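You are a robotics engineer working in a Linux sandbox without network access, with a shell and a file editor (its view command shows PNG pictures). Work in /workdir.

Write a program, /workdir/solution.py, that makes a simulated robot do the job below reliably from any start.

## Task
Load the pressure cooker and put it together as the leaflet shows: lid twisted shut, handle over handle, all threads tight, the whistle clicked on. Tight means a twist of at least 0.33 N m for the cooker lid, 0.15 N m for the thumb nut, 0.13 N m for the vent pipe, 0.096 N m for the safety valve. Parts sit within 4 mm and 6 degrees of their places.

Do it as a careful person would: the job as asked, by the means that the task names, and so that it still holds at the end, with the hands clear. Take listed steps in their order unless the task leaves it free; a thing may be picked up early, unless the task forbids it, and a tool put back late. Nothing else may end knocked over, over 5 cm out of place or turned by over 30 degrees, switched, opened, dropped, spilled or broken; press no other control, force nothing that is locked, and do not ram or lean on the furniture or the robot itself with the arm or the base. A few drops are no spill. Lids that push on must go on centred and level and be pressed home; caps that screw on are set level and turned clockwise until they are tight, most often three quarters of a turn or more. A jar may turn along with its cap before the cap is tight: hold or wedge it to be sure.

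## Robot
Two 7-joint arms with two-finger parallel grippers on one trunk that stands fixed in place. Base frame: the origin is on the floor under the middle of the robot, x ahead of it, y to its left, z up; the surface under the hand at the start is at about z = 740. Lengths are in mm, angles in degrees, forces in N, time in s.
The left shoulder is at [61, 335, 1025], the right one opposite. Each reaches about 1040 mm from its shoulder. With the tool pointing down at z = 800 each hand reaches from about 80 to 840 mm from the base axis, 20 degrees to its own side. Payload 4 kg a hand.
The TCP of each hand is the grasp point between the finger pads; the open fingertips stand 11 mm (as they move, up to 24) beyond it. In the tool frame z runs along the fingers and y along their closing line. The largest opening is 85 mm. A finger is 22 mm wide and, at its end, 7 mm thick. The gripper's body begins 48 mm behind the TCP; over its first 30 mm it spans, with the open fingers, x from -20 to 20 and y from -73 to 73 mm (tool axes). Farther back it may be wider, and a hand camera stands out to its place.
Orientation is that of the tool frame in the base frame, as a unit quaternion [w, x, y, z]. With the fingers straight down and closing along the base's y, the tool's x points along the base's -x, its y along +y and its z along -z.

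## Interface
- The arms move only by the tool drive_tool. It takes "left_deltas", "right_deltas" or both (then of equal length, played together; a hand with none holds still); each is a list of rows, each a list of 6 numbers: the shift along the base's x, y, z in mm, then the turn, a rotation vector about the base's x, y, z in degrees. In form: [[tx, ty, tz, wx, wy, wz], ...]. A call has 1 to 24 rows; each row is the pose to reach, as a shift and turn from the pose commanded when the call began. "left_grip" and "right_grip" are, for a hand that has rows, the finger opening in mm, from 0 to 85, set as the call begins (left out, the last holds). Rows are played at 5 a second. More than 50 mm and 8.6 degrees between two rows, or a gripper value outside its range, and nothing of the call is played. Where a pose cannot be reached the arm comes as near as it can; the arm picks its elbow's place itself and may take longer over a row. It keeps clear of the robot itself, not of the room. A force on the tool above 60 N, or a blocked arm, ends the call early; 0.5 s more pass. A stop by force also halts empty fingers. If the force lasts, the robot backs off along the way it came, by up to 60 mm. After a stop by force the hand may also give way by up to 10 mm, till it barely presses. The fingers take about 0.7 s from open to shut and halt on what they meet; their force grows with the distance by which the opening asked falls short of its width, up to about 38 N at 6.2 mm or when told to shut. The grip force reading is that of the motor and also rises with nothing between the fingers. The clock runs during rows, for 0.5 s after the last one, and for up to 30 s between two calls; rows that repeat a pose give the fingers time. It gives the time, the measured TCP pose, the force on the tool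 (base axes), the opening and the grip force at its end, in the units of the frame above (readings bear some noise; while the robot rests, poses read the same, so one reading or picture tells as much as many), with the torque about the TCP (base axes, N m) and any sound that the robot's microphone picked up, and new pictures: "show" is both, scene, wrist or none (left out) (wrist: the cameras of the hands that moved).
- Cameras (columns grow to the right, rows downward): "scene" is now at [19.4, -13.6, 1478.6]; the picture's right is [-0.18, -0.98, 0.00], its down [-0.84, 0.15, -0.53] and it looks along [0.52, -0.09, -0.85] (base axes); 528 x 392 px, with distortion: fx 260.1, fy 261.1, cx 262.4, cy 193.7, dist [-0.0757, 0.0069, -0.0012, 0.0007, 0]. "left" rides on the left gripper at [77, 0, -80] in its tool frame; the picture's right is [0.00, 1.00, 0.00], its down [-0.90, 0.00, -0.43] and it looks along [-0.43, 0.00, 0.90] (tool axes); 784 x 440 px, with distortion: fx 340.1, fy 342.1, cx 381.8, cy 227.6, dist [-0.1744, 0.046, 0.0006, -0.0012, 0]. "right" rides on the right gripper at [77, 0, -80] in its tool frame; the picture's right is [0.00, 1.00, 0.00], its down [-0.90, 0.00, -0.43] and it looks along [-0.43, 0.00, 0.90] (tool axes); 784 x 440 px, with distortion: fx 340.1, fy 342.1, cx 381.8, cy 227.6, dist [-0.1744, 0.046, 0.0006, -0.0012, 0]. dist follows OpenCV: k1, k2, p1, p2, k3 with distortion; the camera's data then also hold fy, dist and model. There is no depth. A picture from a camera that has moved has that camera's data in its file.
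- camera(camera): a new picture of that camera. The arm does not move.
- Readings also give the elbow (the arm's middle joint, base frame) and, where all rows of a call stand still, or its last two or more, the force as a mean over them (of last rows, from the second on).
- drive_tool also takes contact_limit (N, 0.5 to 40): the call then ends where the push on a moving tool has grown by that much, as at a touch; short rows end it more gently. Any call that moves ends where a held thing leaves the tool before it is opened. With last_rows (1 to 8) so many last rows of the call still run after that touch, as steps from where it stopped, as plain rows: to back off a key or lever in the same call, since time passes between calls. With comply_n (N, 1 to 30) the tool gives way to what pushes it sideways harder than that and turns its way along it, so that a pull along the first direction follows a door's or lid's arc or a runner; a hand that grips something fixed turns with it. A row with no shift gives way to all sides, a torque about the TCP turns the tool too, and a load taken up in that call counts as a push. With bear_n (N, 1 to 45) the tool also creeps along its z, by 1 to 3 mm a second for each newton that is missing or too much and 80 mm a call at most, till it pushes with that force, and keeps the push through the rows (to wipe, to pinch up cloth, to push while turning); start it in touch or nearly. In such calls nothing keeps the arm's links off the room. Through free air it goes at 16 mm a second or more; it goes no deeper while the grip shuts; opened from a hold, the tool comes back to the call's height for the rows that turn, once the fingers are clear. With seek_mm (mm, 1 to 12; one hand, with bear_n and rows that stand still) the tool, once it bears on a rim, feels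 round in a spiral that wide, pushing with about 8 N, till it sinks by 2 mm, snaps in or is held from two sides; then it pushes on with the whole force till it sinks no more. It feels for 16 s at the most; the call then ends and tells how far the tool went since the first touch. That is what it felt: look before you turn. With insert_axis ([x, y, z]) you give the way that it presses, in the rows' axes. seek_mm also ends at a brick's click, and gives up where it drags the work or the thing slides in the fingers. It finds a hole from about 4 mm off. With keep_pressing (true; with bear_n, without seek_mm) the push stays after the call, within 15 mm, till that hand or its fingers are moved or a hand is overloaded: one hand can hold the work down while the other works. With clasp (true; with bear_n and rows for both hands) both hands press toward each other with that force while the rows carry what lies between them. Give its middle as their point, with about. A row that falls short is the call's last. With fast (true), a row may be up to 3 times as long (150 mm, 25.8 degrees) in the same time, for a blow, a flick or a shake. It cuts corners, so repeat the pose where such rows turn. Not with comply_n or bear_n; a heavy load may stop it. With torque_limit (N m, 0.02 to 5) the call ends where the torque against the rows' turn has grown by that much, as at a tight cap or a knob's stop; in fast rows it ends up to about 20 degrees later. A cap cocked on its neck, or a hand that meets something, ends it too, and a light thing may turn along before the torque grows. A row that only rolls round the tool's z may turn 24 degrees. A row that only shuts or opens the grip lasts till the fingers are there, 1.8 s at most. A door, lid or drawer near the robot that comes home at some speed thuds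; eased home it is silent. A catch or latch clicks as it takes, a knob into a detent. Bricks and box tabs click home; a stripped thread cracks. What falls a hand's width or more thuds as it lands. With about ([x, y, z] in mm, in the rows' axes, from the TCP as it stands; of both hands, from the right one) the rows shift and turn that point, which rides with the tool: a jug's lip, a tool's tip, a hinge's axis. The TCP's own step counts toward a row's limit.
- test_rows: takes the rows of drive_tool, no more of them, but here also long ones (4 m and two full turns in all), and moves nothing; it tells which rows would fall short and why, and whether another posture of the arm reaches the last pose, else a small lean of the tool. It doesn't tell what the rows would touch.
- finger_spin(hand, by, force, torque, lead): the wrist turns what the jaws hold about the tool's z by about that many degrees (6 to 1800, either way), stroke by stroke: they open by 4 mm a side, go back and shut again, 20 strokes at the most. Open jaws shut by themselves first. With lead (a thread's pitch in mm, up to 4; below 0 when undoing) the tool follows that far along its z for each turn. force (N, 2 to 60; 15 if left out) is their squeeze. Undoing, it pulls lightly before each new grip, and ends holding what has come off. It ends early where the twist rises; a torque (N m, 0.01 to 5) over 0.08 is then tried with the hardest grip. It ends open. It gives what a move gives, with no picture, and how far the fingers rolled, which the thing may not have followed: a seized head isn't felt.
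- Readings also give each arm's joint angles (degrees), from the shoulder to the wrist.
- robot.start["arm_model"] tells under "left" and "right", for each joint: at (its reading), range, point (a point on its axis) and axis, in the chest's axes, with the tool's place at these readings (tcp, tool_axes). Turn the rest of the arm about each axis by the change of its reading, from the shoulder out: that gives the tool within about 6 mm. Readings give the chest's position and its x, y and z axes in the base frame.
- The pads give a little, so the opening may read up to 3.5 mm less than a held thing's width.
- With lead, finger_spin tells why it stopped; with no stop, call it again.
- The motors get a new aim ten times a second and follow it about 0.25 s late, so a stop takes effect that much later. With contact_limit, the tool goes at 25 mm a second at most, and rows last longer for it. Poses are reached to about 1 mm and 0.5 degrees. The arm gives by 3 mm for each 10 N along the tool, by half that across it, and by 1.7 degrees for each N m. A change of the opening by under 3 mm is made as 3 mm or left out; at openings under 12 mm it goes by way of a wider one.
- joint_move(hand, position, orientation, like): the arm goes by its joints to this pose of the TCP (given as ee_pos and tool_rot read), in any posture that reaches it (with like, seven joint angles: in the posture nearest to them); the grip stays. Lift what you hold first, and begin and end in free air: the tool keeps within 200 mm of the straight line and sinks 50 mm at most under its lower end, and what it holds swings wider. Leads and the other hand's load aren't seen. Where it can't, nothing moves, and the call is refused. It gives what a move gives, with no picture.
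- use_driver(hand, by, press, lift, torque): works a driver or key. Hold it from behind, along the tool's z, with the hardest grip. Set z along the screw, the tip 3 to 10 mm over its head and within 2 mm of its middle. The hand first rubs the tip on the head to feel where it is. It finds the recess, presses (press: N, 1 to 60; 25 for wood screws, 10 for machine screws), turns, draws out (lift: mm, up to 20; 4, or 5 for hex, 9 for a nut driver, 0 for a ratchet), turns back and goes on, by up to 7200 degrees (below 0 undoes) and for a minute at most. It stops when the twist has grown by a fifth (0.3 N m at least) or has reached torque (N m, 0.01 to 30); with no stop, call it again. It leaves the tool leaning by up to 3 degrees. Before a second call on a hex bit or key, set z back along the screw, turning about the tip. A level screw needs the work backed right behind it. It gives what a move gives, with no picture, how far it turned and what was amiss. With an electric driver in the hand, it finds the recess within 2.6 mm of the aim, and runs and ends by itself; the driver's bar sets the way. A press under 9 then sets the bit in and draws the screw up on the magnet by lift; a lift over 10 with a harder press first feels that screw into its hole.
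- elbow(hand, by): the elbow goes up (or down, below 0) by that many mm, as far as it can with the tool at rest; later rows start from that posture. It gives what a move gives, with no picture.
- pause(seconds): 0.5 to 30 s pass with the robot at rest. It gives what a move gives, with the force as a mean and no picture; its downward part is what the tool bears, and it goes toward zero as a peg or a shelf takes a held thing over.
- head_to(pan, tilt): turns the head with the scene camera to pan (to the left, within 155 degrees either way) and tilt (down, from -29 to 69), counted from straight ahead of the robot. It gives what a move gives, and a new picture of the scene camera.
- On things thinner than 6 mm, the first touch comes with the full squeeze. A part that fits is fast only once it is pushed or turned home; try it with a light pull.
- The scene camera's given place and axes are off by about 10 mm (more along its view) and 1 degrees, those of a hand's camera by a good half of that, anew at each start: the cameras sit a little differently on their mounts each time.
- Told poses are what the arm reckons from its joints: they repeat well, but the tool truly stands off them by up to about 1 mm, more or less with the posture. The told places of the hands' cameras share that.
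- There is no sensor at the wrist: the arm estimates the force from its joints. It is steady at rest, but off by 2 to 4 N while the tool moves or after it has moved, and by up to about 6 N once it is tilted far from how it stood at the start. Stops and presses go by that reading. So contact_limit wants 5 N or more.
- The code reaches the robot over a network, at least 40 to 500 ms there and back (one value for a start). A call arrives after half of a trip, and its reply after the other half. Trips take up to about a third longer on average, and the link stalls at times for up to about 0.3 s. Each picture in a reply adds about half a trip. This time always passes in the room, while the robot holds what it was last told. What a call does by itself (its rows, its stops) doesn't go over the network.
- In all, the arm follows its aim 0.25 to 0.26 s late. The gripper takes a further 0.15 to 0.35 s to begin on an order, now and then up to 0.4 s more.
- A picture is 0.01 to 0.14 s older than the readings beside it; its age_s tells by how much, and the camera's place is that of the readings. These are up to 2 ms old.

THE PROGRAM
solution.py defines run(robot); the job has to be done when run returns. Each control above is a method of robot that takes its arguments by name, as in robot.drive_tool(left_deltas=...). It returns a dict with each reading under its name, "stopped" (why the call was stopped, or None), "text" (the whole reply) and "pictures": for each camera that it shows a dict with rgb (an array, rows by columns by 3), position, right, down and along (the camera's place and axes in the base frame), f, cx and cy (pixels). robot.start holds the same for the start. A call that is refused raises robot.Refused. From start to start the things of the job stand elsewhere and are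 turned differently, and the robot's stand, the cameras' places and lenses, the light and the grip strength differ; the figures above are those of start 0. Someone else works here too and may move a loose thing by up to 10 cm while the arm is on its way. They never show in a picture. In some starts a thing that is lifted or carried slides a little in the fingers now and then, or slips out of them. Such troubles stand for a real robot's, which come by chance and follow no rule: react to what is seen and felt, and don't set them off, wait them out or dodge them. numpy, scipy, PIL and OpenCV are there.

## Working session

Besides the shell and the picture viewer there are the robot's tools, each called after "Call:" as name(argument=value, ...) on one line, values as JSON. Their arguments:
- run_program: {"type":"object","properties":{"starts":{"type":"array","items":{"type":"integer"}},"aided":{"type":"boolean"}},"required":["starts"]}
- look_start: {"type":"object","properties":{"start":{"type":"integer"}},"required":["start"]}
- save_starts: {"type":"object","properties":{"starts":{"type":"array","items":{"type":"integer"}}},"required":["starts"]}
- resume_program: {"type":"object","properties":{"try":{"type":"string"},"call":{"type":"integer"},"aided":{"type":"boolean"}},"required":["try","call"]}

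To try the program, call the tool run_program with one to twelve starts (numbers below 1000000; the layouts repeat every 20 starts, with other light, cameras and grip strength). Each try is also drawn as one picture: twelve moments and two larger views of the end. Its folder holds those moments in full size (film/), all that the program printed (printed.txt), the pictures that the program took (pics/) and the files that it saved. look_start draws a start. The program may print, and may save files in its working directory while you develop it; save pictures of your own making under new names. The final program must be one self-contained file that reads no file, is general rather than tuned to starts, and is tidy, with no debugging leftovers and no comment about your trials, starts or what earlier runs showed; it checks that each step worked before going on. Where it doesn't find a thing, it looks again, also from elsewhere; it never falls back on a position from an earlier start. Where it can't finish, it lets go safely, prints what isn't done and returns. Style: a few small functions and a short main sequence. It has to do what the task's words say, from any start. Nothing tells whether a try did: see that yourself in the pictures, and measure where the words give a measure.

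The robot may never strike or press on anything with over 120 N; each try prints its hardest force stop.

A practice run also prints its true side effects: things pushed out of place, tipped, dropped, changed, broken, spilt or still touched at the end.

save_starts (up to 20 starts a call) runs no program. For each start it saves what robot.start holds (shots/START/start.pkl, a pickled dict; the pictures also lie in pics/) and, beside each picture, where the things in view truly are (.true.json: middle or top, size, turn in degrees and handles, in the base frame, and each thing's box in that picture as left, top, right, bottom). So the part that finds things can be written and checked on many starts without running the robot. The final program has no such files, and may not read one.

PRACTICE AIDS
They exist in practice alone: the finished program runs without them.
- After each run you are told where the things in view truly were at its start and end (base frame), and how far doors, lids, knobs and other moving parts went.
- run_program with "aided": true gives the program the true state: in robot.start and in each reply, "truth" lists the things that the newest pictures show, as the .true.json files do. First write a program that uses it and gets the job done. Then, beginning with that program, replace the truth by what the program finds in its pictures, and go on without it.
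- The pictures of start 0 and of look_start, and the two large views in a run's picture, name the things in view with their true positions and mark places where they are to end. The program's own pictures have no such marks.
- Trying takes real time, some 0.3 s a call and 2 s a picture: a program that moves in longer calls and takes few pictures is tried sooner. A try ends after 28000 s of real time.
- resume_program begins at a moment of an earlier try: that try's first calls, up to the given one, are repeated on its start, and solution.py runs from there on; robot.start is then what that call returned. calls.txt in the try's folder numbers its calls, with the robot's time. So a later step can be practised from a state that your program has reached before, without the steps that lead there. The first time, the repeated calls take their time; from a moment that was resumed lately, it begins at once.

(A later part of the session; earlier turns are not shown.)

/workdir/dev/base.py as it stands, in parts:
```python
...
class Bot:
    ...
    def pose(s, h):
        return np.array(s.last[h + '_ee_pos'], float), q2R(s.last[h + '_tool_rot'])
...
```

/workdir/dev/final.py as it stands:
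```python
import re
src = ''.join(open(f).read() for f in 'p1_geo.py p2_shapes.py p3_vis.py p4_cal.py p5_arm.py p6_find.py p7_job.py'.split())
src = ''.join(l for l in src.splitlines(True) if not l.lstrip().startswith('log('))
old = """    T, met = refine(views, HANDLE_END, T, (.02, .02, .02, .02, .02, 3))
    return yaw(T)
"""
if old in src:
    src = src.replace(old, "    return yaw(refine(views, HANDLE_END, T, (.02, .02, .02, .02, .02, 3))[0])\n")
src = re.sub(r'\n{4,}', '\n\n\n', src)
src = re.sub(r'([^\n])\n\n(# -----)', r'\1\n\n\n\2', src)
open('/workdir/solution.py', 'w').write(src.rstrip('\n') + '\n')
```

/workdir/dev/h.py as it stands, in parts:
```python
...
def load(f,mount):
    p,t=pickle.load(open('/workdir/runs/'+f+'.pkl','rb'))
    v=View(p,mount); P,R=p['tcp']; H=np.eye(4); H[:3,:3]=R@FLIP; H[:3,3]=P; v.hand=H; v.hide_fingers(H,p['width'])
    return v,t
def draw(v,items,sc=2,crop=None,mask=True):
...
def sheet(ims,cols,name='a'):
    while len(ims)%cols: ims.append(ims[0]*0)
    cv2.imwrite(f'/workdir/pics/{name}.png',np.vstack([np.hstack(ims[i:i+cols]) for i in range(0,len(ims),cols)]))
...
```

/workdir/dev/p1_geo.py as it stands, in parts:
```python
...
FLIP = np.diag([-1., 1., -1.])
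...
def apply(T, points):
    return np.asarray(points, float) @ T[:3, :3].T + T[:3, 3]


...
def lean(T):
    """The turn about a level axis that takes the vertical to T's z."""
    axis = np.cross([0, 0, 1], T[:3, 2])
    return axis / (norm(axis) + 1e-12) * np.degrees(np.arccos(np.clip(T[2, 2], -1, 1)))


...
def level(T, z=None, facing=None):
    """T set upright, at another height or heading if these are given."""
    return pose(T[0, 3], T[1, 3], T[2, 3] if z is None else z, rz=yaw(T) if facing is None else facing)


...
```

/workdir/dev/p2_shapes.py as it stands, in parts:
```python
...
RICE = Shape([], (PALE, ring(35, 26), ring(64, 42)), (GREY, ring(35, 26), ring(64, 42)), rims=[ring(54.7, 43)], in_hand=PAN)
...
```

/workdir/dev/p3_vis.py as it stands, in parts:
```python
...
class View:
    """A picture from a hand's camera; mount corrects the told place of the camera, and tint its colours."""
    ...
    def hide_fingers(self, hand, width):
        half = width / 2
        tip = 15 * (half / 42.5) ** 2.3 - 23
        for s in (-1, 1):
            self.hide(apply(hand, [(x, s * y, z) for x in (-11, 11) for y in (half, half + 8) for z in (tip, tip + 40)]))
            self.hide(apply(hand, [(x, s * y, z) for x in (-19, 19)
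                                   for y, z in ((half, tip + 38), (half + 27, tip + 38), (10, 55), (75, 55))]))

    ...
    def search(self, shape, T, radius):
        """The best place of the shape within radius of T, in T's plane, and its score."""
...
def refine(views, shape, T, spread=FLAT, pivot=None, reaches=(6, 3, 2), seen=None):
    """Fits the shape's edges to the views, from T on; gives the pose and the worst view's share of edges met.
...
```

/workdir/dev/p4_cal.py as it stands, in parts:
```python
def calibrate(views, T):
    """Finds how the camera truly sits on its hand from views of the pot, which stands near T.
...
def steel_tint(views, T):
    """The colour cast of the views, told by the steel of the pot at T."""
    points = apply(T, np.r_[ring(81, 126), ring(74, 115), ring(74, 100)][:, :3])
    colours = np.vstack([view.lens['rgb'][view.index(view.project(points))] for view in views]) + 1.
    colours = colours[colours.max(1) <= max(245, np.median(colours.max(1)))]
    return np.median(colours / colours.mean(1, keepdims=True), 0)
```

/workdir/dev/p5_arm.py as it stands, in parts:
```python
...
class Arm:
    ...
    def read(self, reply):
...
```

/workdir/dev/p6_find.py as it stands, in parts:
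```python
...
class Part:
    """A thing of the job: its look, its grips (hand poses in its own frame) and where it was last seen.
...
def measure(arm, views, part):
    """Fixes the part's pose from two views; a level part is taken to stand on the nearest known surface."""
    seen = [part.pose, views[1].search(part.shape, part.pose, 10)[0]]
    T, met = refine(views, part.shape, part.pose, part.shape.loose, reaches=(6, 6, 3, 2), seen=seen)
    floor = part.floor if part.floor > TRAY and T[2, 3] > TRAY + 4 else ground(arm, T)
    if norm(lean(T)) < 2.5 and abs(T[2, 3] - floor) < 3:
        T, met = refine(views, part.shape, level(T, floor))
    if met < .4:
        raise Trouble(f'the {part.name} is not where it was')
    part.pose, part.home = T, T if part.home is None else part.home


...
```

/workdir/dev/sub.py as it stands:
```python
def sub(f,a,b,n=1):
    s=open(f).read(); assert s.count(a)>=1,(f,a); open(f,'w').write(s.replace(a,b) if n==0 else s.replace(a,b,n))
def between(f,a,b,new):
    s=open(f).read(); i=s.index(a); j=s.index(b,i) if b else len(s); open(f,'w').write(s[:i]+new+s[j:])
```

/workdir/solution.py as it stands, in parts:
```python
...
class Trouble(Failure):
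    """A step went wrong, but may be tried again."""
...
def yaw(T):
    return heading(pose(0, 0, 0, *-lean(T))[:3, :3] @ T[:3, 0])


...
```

View /tmp/a.png

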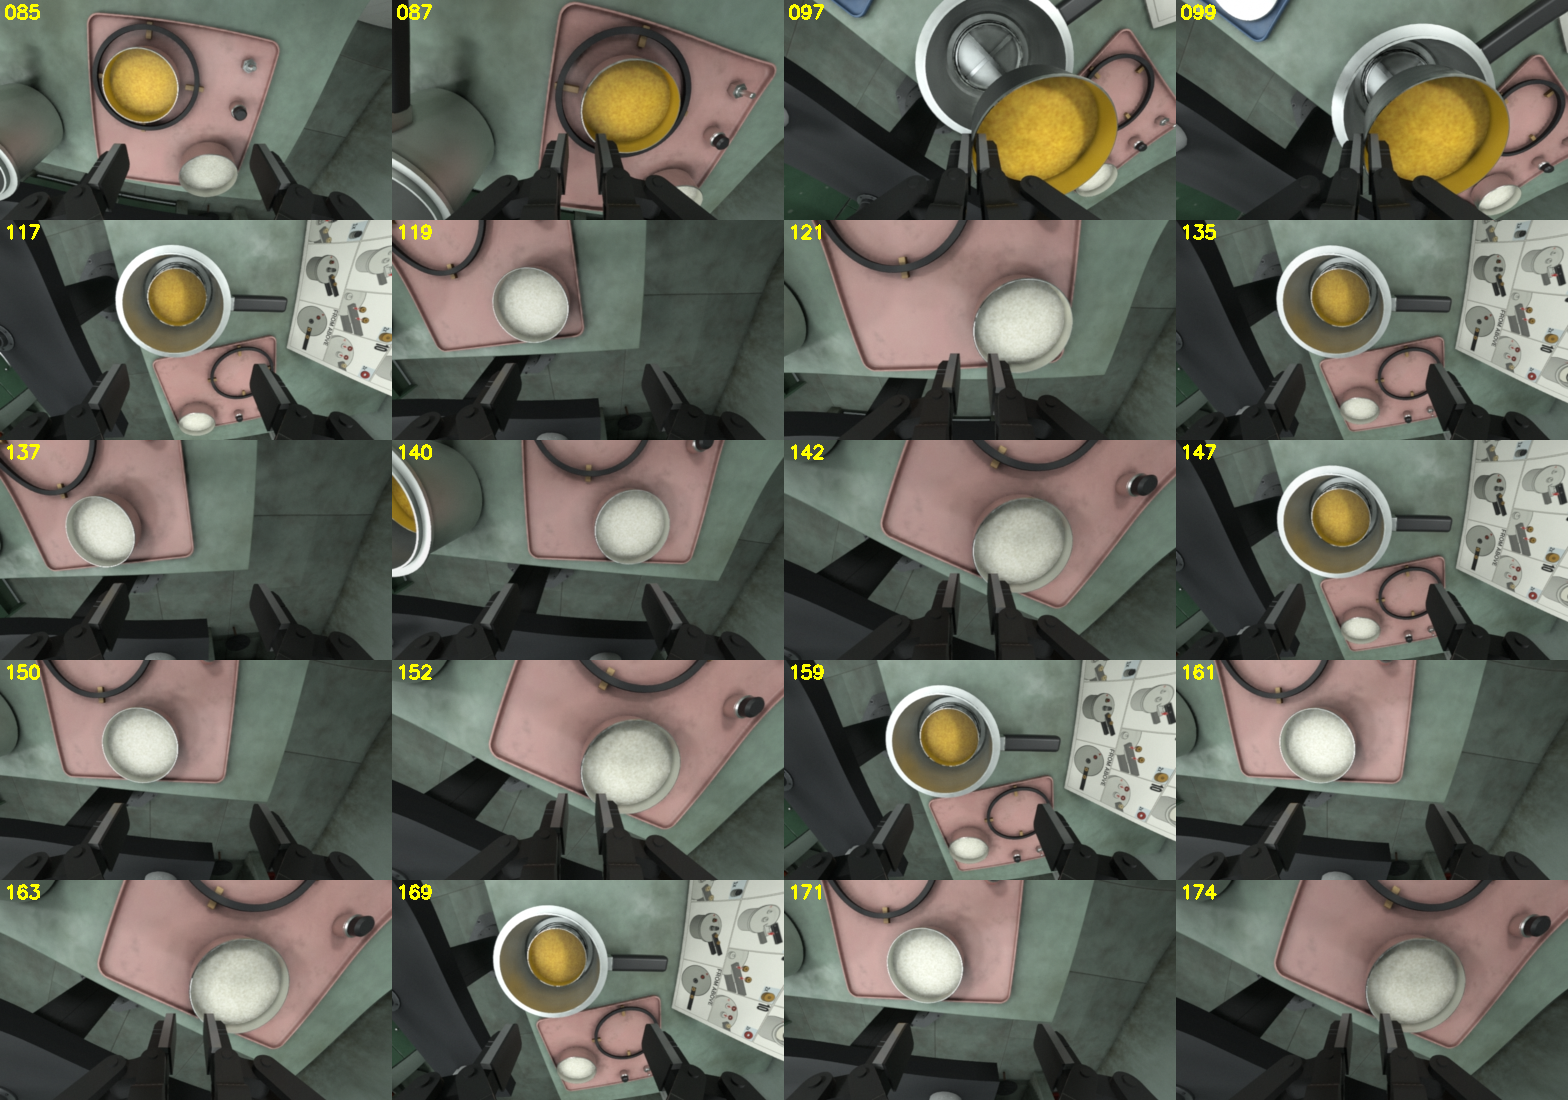

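```bash
cd /workdir/dev; cat h.py; cat p3_vis.py; cat ../runs/075_start9713/pics/142_right.json | head -c 900; sed -n 112,130p ../runs/075_start9713/calls.txt
```

```text
import pickle,time,sys,os
for f in ('p1_geo','p2_shapes','p3_vis','p4_cal','p5_arm','p6_find'): exec(open(f'/workdir/dev/{f}.py').read())
np.set_printoptions(precision=1, suppress=True, linewidth=200)
SH={'pressure cooker':POT,'ring trivet':TRIVET,'dal pan':DAL,'rice pan':RICE,'pan cover':COVER,'gasket':GASKET,'cooker lid':LID,'lid handle':HANDLE,'thumb nut':NUT,'fibre washer':WASHER,'safety valve':VALVE,'vent pipe':VENT,'whistle weight':WHISTLE}
def tpose(t):
    n=t['name']; a=t['yaw']+90; z=t['foot_top_z'][0]
    if n=='lid handle': z=t['centre'][2]-6
    return pose(*t['centre'][:2],z,rz=a)@pose({'pressure cooker':-53.5,'cooker lid':-18,'lid handle':-12}.get(n,0))
def oldmount(h,s):
    f=f'/workdir/dev/mount_{h}{s}.pkl'
    return pose(*pickle.load(open(f,'rb'))) if os.path.exists(f) else None
def load(f,mount):
    p,t=pickle.load(open('/workdir/runs/'+f+'.pkl','rb'))
    v=View(p,mount); P,R=p['tcp']; H=np.eye(4); H[:3,:3]=R@FLIP; H[:3,3]=P; v.hand=H; v.hide_fingers(H,p['width'])
    return v,t
def draw(v,items,sc=2,crop=None,mask=True):
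    im=v.lens['rgb'][...,::-1].copy()
    if mask: im[(cv2.morphologyEx(v.free,cv2.MORPH_GRADIENT,np.ones((2,2),np.uint8))>0)]=(255,0,255)
    im=cv2.resize(im,None,fx=sc,fy=sc,interpolation=cv2.INTER_CUBIC)
    for sh,T in items:
        pts=v.trace(sh,T,2)[0]
        for p in (v.project(apply(T,pts))+.5)*sc-.5: cv2.circle(im,tuple(np.round(p*16).astype(int)),14,(0,255,0),-1,cv2.LINE_AA,4)
    if crop is not None:
        c=(v.project(crop[0])*sc).astype(np.float32); im=cv2.getRectSubPix(im,crop[1],tuple(c))
    return im
def sheet(ims,cols,name='a'):
    while len(ims)%cols: ims.append(ims[0]*0)
    cv2.imwrite(f'/workdir/pics/{name}.png',np.vstack([np.hstack(ims[i:i+cols]) for i in range(0,len(ims),cols)]))
import glob
def vload(run,n,mount=None,tint=None):
    d=pickle.load(open(glob.glob(f'/workdir/runs/{run}/v{n:04d}.pkl')[0],'rb'))
    lens=dict(d['lens'],rgb=cv2.imdecode(d['png'],1)); v=View(lens,d['mount'] if mount is None else mount, d.get('tint',1.) if tint is None else tint); v.hide_fingers(d['hand'],d['width']); v.d=d; v.hand=d['hand']
    return v
def vnums(run): return sorted(int(f[-8:-4]) for f in glob.glob(f'/workdir/runs/{run}/v*.pkl'))
def vtruth(v,name): return [tpose(t) for t in v.d['truth'] if t['name']==name]

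# ---------------------------------------------------------------- seeing

FLAT = 5, 5, .02, .02, .02, 5


class View:
    """A picture from a hand's camera; mount corrects the told place of the camera, and tint its colours."""

    def __init__(self, picture, mount, tint=1.):
        self.lens, self.told = picture, np.eye(4)
        self.told[:3, :3] = Rotation.from_matrix(np.c_[picture['right'], picture['down'], picture['along']]).as_matrix()
        self.told[:3, 3] = picture['position']
        self.pose = self.told @ mount
        rgb = cv2.GaussianBlur((picture['rgb'] / tint).astype(np.float32), (0, 0), .7) + 4
        self.image = np.sqrt(rgb / 255)
        self.free = np.zeros(rgb.shape[:2], np.uint8)
        self.free[6:-6, 6:-6] = 1
        (r, g, b), top, low = cv2.split(rgb), rgb.max(2), rgb.min(2)
        self.colours = np.array([np.clip((r - np.maximum(g, b)) / top, .2, .5) / .25,
                                 np.clip((np.minimum(r, g) - b) / top, .05, .4) / .25,
                                 -np.log(top) / .5, np.log(low) / .4, -np.clip((top - low) / top, .05, .3) / .1])
        gx, gy = (cv2.Sobel(self.image, -1, *d, scale=1 / 8) for d in ((1, 0), (0, 1)))
        self.grain = np.dstack([(gx * gx - gy * gy).sum(2), (2 * gx * gy).sum(2)])
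        self.grain /= (gx * gx + gy * gy).sum(2)[..., None] + .012 ** 2
        self.blur, self.blurred = 0, self.grain

    def local(self, points):
        return (points - self.pose[:3, 3]) @ self.pose[:3, :3]

    def pixels(self, local):
        depth = np.maximum(local[..., 2], 20)
        x, y = local[..., 0] / depth, local[..., 1] / depth
        k1, k2, p1, p2, k3 = map(float, self.lens['dist'])
        r = np.minimum(x * x + y * y, 3)
        g = 1 + r * (k1 + r * (k2 + r * k3))
        return np.stack([self.lens['f'] * (x * g + 2 * p1 * x * y + p2 * (r + 2 * x * x)) + self.lens['cx'],
                         self.lens['fy'] * (y * g + p1 * (r + 2 * y * y) + 2 * p2 * x * y) + self.lens['cy']], -1)

    def project(self, points):
        return self.pixels(self.local(points))

    def scale(self, T):
        return self.lens['f'] / norm(self.local(T[:3, 3]))

    def index(self, uv):
        rows, columns = self.free.shape
        return (uv[..., 1] + .5).clip(0, rows - 1).astype(int), (uv[..., 0] + .5).clip(0, columns - 1).astype(int)

    def hide(self, points, margin=3):
        """Marks what lies behind these points' hull as hidden."""
        hull = cv2.convexHull(self.project(points).round().astype(np.int32))
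        cv2.fillConvexPoly(self.free, hull, 0)
        cv2.polylines(self.free, [hull], True, 0, 2 * margin)

    def hide_shape(self, shape, T, margin=3):
        for hull in shape.hulls:
            self.hide(apply(T, hull), margin)

    def hide_fingers(self, hand, width):
        half = width / 2
        tip = 15 * (half / 42.5) ** 2.3 - 23
        for s in (-1, 1):
            self.hide(apply(hand, [(x, s * y, z) for x in (-11, 11) for y in (half, half + 8) for z in (tip, tip + 40)]))
            self.hide(apply(hand, [(x, s * y, z) for x in (-19, 19)
                                   for y, z in ((half, tip + 38), (half + 27, tip + 38), (10, 55), (75, 55))]))

    def match(self, shape, T, shifts, blur=1.):
        """How well the shape fits at T, shifted by each of the shifts: 0 to 1."""
        shifts = (shifts @ self.pose[:3, :3]).astype(np.float32)[:, None]

        def sample(rows, most):
            rows = moved(T, rows[::1 + len(rows) // most])
            local = self.local(rows[:, :3]).astype(np.float32) + shifts
            at = self.index(self.pixels(local))
            shows = self.free[at] * (-(local * (rows[:, 6:] @ self.pose[:3, :3])).sum(2) >= 0)
            return rows, local, at, shows / np.maximum(shows.sum(1, keepdims=True), .3 * len(rows))

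        if self.blur != blur:
            self.blur, self.blurred = blur, cv2.GaussianBlur(self.grain, (0, 0), blur) * np.hypot(1, blur / 1.4)
        rows, local, at, weight = sample(shape.edges, 90)
        t = rows[:, 3:6] @ self.pose[:3, :3]
        u, v = (t[:, i] - t[:, 2] * local[..., i] / local[..., 2] for i in (0, 1))
        grain = self.blurred[at]
        score = (weight * (grain[..., 0] * (v * v - u * u) - grain[..., 1] * 2 * u * v) / (u * u + v * v + 1e-6)).sum(1)
        score = .2 + .8 * score.clip(0, 1)
        for colour, inside, outside in shape.patches:
            (*_, a, wa), (*_, b, wb) = sample(inside, 24), sample(outside, 24)
            seen = wa.sum(1) * wb.sum(1)
            contrast = (self.colours[colour][a] * wa).sum(1) * wb.sum(1) - (self.colours[colour][b] * wb).sum(1) * wa.sum(1)
            score = score * (.3 + .7 * seen * np.tanh(1.5 * contrast.clip(0)))
        return score

    def search(self, shape, T, radius):
        """The best place of the shape within radius of T, in T's plane, and its score."""
        scale = self.scale(T)
        step = max(np.clip(shape.size / 25, 1.2, 2.5), 1.6 / scale)
        blur = max(1., .6 * step * scale)
        grid = np.mgrid[-radius:radius + .1:step, -radius:radius + .1:step].reshape(2, -1).T
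        shifts = grid[norm(grid, axis=1) <= radius] @ T[:3, :2].T
        scores = np.concatenate([self.match(shape.core, T, part, blur) for part in np.array_split(shifts, 1 + len(shifts) // 5000)])
        turns = wrap(np.arange(0, shape.period or 1, np.degrees(1.5 * step / shape.size)), shape.period or 360)
        shifts = shifts[np.argsort(-scores)[:min(len(shifts) // 6 + 1, 1000)]]
        scores = np.array([self.match(shape, T @ pose(rz=a), shifts, blur) for a in turns])
        i, j = np.unravel_index(scores.argmax(), scores.shape)
        return pose(*shifts[j]) @ T @ pose(rz=turns[i]), scores[i, j]

    def trace(self, shape, T, reach):
        """For the edge points that show: the points, the pixels of the picture's edges near them, normals, weights."""
        edges, rows = shape.edges, moved(T, shape.edges)
        uv = self.project(rows[:, :3])
        keep = (self.free[self.index(uv)] > 0) & (((self.pose[:3, 3] - rows[:, :3]) * rows[:, 6:]).sum(1) >= 0)
        if not keep.any():
            return edges[keep, :3], uv[keep], uv[keep], np.zeros(0)
        rows, uv = rows[keep], uv[keep]
        along = self.project(rows[:, :3] + .1 * rows[:, 3:6]) - uv
        along /= norm(along, axis=1, keepdims=True)
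        normal = along[:, ::-1] * [1, -1]
        d = np.arange(-reach - 4, reach + 4.01, .5)
        line = uv[:, None] + d[:, None] * normal[:, None]
        profile = sum(cv2.remap(self.image, (line + k * along[:, None]).astype(np.float32), None, cv2.INTER_CUBIC)
                      for k in (-1.5, 0, 1.5)) / 3
        slope = norm(profile[:, 2:] - profile[:, :-2], axis=2)
        sigma = 1.6 * np.hypot(1, self.scale(T))
        ridge = -3 * sigma * gaussian_filter1d(profile[:, 1:-1].min(2), sigma, order=2)
        slope = np.where(shape.is_rim[keep, None], ridge, slope)
        before, here, after, d = slope[:, 6:-8], slope[:, 7:-7], slope[:, 8:-6], d[8:-8]
        peaks = here * (here >= before) * (here >= after) * np.exp(-.7 * (d / reach) ** 2)
        best = np.arange(len(uv)), peaks.argmax(1)
        fine = (before - after)[best] / np.minimum((before - 2 * here + after)[best], -1e-6)
        offset = d[best[1]] + .25 * fine.clip(-1, 1)
        return edges[keep, :3], uv + offset[:, None] * normal, normal, (peaks[best] / .03 - .25).clip(0, 1)

    def misses(self, T, points, uv, normal, weight):
        return ((self.project(apply(T, points)) - uv) * normal).sum(1)

    def met(self, shape, T):
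        """The share of the shape's edge points that lie on edges of the picture."""
        trace = self.trace(shape, T, 3)
        good = (trace[3] > .2) & (abs(self.misses(T, *trace)) < 1 + .25 * self.scale(T))
        return good.sum() / max(len(good), .25 * len(shape.edges))


def best_turn(views, shape, T, angles):
    """The angle about T's z at which the shape fits the views best."""
    return max(angles, key=lambda a: sum(view.match(shape, T @ pose(rz=a), np.zeros((1, 3)), 1.5)[0] for view in views))


def solve(errors, weight, x, spread, scale):
    """One robust least squares step: makes errors(x) small while x stays within about spread of zero."""
    e, step = errors(x), 0 * x
    J = np.array([errors(x + .01 * unit) - errors(x - .01 * unit) for unit in np.eye(len(x))]).T / .02
    for _ in range(8):
        w = weight / (1 + ((e + J @ step) / scale) ** 2)
        step = -np.linalg.solve(J.T @ (w[:, None] * J) + np.diag(spread ** -2.), J.T @ (w * e) + x / spread ** 2)
    return x + step


def refine(views, shape, T, spread=FLAT, pivot=None, reaches=(6, 3, 2), seen=None):
    """Fits the shape's edges to the views, from T on; gives the pose and the worst view's share of edges met.

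    spread tells how far it may shift along and turn about the axes of pivot (T itself, if none);
    seen holds the pose that each view suggests by itself.
    """
    pivot = T if pivot is None else pivot
    offset, x = inv(pivot) @ T, np.zeros(6)
    for reach in reaches:
        traces = [view.trace(shape, T, reach) for view, T in zip(views, seen or [pivot @ pose(*x) @ offset] * len(views))]
        seen = None
        weight = np.concatenate([trace[3] for trace in traces])

        def errors(x):
            T = pivot @ pose(*x) @ offset
            return np.concatenate([view.misses(T, *trace) for view, trace in zip(views, traces)])

        x = solve(errors, weight, x, np.array(spread, float), reach / 4)
    T = pivot @ pose(*x) @ offset
    return T, min(view.met(shape, T) for view in views)



def refit(view, shape, hand, held):
    """Measures anew how a part lies in the hand; it may have slid and turned between the pads."""
    pads, T = hand @ pose(z=-18), hand @ held
    if shape.size > 20:
        spread = 2, .3, 1.5, shape.sway[0] / 3, 3, 2
        slides = np.mgrid[-4:5, 0:1, -9:2].reshape(3, -1).T @ hand[:3, :3].T
        turned = [pads @ pose(rx=a, ry=b) @ inv(pads) @ T for a in np.arange(-3, 3.1, .5) * shape.sway[0] for b in range(-9, 10, 3)]
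        scores = np.array([view.match(shape, start, slides, 2.5) for start in turned])
        i, j = np.unravel_index(scores.argmax(), scores.shape)
        far = pose(*slides[j]) @ turned[i]
    else:
        spread, far = (2, .2, .05, .05, .1, 2), view.search(shape, T, 10)[0]
    fits = [refine([view], shape, start, spread, pads, reaches)
            for start, reaches in ((T, (5, 3, 2)), (T, (16, 8, 4, 2)), (far, (8, 4, 2)))]
    T, met = max(fits, key=lambda fit: fit[1] + .08 * (fit is fits[0]))
    return inv(hand) @ T if met > .4 else held
{"position": [487.3, -211.3, 949.8], "right": [0.5, -0.866, -0.001], "down": [-0.7822, -0.4521, 0.4288], "along": [-0.3718, -0.2136, -0.9034], "f": 340.1, "cx": 381.8, "cy": 227.6, "fy": 342.1, "dist": [-0.1744, 0.046, 0.0006, -0.0012, 0], "model": "radial", "age_s": 0.036}112 221.9 s drive_tool
113 222.3 s camera
114 224.9 s drive_tool
115 225.3 s camera
116 226.9 s drive_tool
117 228.6 s drive_tool
118 230.4 s drive_tool
119 233.4 s drive_tool
120 233.9 s camera
121 237.8 s drive_tool
122 238.2 s camera
123 240.7 s drive_tool
124 241.1 s camera
125 242.7 s drive_tool
126 244.4 s drive_tool
127 248.8 s joint_move
128 249.9 s drive_tool
129 253.1 s drive_tool
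130 253.5 s camera
```

```bash
cd /workdir/dev; cat > z19.py <<'P'
exec(open('/workdir/dev/h.py').read())
import json
D='/workdir/runs/075_start9713/pics/'
def pic(n,cam='right'):
    j=json.load(open(D+'%03d_%s.json'%(n,cam))); j={k:(np.array(v) if isinstance(v,list) else v) for k,v in j.items()}
    j['rgb']=cv2.imread(D+'%03d_%s.png'%(n,cam))[...,::-1].copy(); return j
def hand(v):
    # tool pose from the told camera
    R=np.array([[0,1,0],[-.90,0,-.43],[-.43,0,.90]]).T; R=Rotation.from_matrix(R).as_matrix()
    C=np.eye(4); C[:3,:3]=R; C[:3,3]=77,0,-80; H=v.told@inv(C); H[:3,:3]=H[:3,:3]@FLIP; return H
def V(n,w,mount=np.eye(4),tint=1.):
    v=View(pic(n),mount,tint); v.hand=hand(v); v.hide_fingers(v.hand,w); return v
vs=[V(n,85) for n in (31,34,36,39,41,44)]
mount,T,met=calibrate(vs,pose(470.3,20.3,740,rz=-10)); tint=steel_tint(vs,T); print(mount[:3,3],met,tint)
ims=[]
for a,b,near in ((119,121,(453,-361)),(140,142,(453,-290)),(150,152,(453,-290)),(161,163,(453,-290)),(171,174,(453,-290)),(181,184,(453,-290))):
    va,vb=V(a,85,mount,tint),V(b,20,mount,tint)
    T0,s=va.search(RICE,pose(*near,744),60); T0,m0=refine([va],RICE,T0)
    seen=[T0,vb.search(RICE,T0,10)[0]]
    T,m=refine([va,vb],RICE,T0,RICE.loose,reaches=(6,6,3,2),seen=seen)
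    L,m2=refine([va,vb],RICE,level(T,744))
    print(a,b,T0[:3,3],'%.2f'%m0,'|',T[:3,3],lean(T),'%.2f %.2f'%(va.met(RICE,T),vb.met(RICE,T)),'|',L[:3,3],'%.2f %.2f'%(va.met(RICE,L),vb.met(RICE,L)))
    ims.append(draw(vb,[(RICE,L)],2,(apply(L,[0,0,43]),(520,480))))
sheet(ims,3)
P
python3 z19.py
```

```text
[0.  2.9 1.3] 0.8714285714285714 [1. 1. 1.]
119 121 [ 453.2 -359.6  744. ] 1.00 | [ 453.4 -359.3  743.6] [ 0.5 -0.7  0. ] 1.00 0.84 | [ 453.2 -359.6  744. ] 1.00 0.76
140 142 [ 448.2 -296.1  744. ] 0.78 | [ 447.1 -296.1  741.7] [ 0.4  0.9 -0. ] 1.00 0.71 | [ 448.3 -296.2  744. ] 0.76 0.35
150 152 [ 448.7 -295.4  744. ] 1.00 | [ 448.4 -294.9  743.2] [ 0.6  0.1 -0. ] 1.00 0.65 | [ 448.7 -295.5  744. ] 1.00 0.31
161 163 [ 448.8 -295.8  744. ] 1.00 | [ 448.4 -295.2  742.9] [ 0.7  0.2 -0. ] 1.00 0.66 | [ 448.8 -295.9  744. ] 1.00 0.34
171 174 [ 448.7 -295.6  744. ] 1.00 | [ 448.5 -295.   743.2] [ 0.7  0.1 -0. ] 1.00 0.69 | [ 448.7 -295.6  744. ] 1.00 0.37
181 184 [ 448.6 -295.5  744. ] 1.00 | [ 448.5 -295.   743.3] [ 0.7 -0.1  0. ] 1.00 0.68 | [ 448.6 -295.6  744. ] 1.00 0.44
```

View /workdir/pics/a.png

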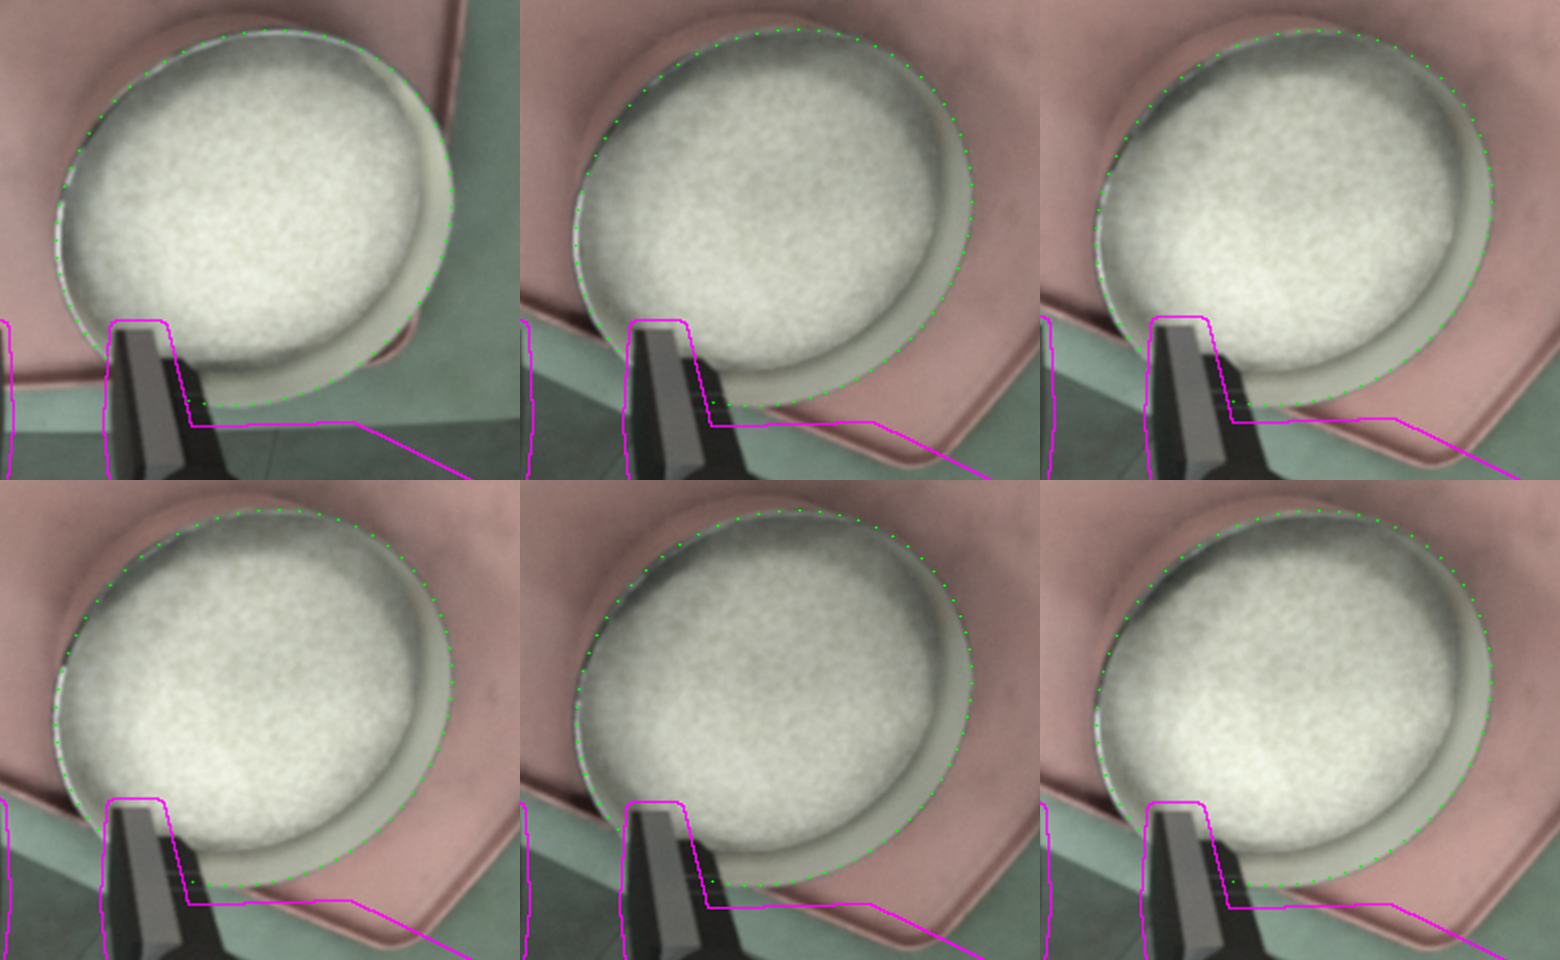

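```bash
cd /workdir; ls runs/075_start9511/pics/*_left.png | xargs -n1 basename | tr '\n' ' ' | sed 's/_left.png//g'; echo; python3 - <<'P'
import cv2,glob,numpy as np,os
fs=sorted(glob.glob('/workdir/runs/075_start9511/pics/*_left.png'))[-15:-2]
ims=[]
for f in fs[:12]:
    im=cv2.imread(f)[100:440,190:580].copy(); cv2.putText(im,os.path.basename(f)[:3],(4,18),0,.6,(0,255,255),2); ims.append(im)
while len(ims)%4: ims.append(0*ims[0])
cv2.imwrite('/tmp/a.png',np.vstack([np.hstack(ims[i:i+4]) for i in range(0,len(ims),4)]))
P
```

```text
000 007 010 012 015 017 020 023 026 029 031 043 182 185 193 195 204 233 235 237 247 255 257 266 268 271 273 281 283 292 294 296 305 307 338 340 349 351 357 383 385 394 396 408 410 412 421 423 435 437 439 447 449 547 549 551 559 561 666 674 
```

View /tmp/a.png

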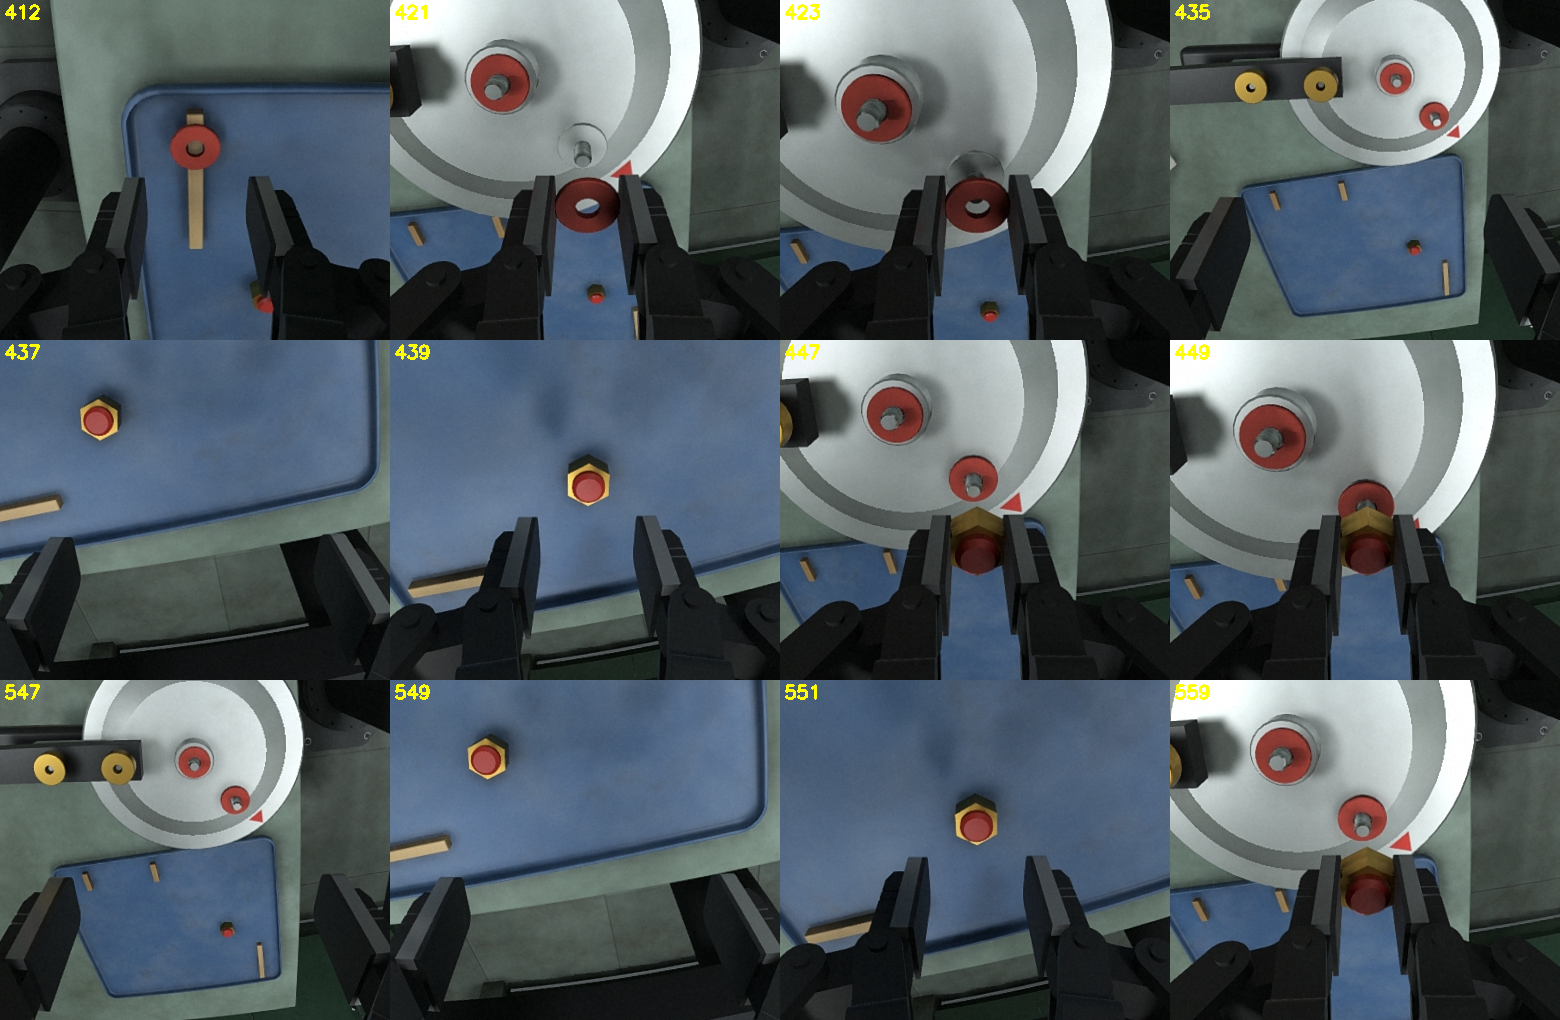

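```bash
cd /workdir/dev; cat > z20.py <<'P'
from sub import *
sub('p6_find.py','''        T, met = refine(views, part.shape, level(T, floor))
    if met < .4:
        raise Trouble(f'the {part.name} is not where it was')
''','''        flat = refine(views, part.shape, level(T, floor))
        T, met = flat if flat[1] > .4 else (level(T, floor), met)
    if met < .4:
        part.tried.append(yaw(arm.pose))
        raise Trouble(f'the {part.name} is not where it was')
''')
P
PYTHONPATH=. python3 z20.py; cat >> z19.py <<'P'
class A: pass
arm=A(); arm.other=arm; arm.tray=pose(538,-277,740,rz=4)
for a,b,near in ((119,121,(453,-361)),(140,142,(453,-290)),(150,152,(453,-290)),(161,163,(453,-290)),(171,174,(453,-290)),(181,184,(453,-290))):
    va,vb=V(a,85,mount,tint),V(b,20,mount,tint); arm.pose=vb.hand
    p=Part('rice',RICE,20,4.3,[]); p.pose=refine([va],RICE,va.search(RICE,pose(*near,744),60)[0])[0]
    measure(arm,[va,vb],p); print('accepted',a,p.pose[:3,3])
    if a==119: first=va
p=Part('rice',RICE,20,4.3,[]); p.pose=pose(453.2,-359.6,744)
try: measure(arm,[first,V(142,20,mount,tint)],p); print('moved pan wrongly accepted')
except Trouble as e: print('moved pan:',e,p.tried)
P
python3 z19.py | tail -7; python3 final.py; python3 lint.py; cp ../solution.py final_076.py; mkdir -p bak076; cp p?_*.py bak076; diff final_075.py final_076.py
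```

```text
accepted 119 [ 453.2 -359.6  744. ]
accepted 140 [ 447.1 -296.1  744. ]
accepted 150 [ 448.4 -294.9  744. ]
accepted 161 [ 448.4 -295.2  744. ]
accepted 171 [ 448.5 -295.   744. ]
accepted 181 [ 448.6 -295.6  744. ]
moved pan: the rice is not where it was [np.float64(-149.93876798397716)]
unused in misses {'weight'}
stored only: []
738c738,739
<         T, met = refine(views, part.shape, level(T, floor))
---
>         flat = refine(views, part.shape, level(T, floor))
>         T, met = flat if flat[1] > .4 else (level(T, floor), met)
739a741
>         part.tried.append(yaw(arm.pose))
```

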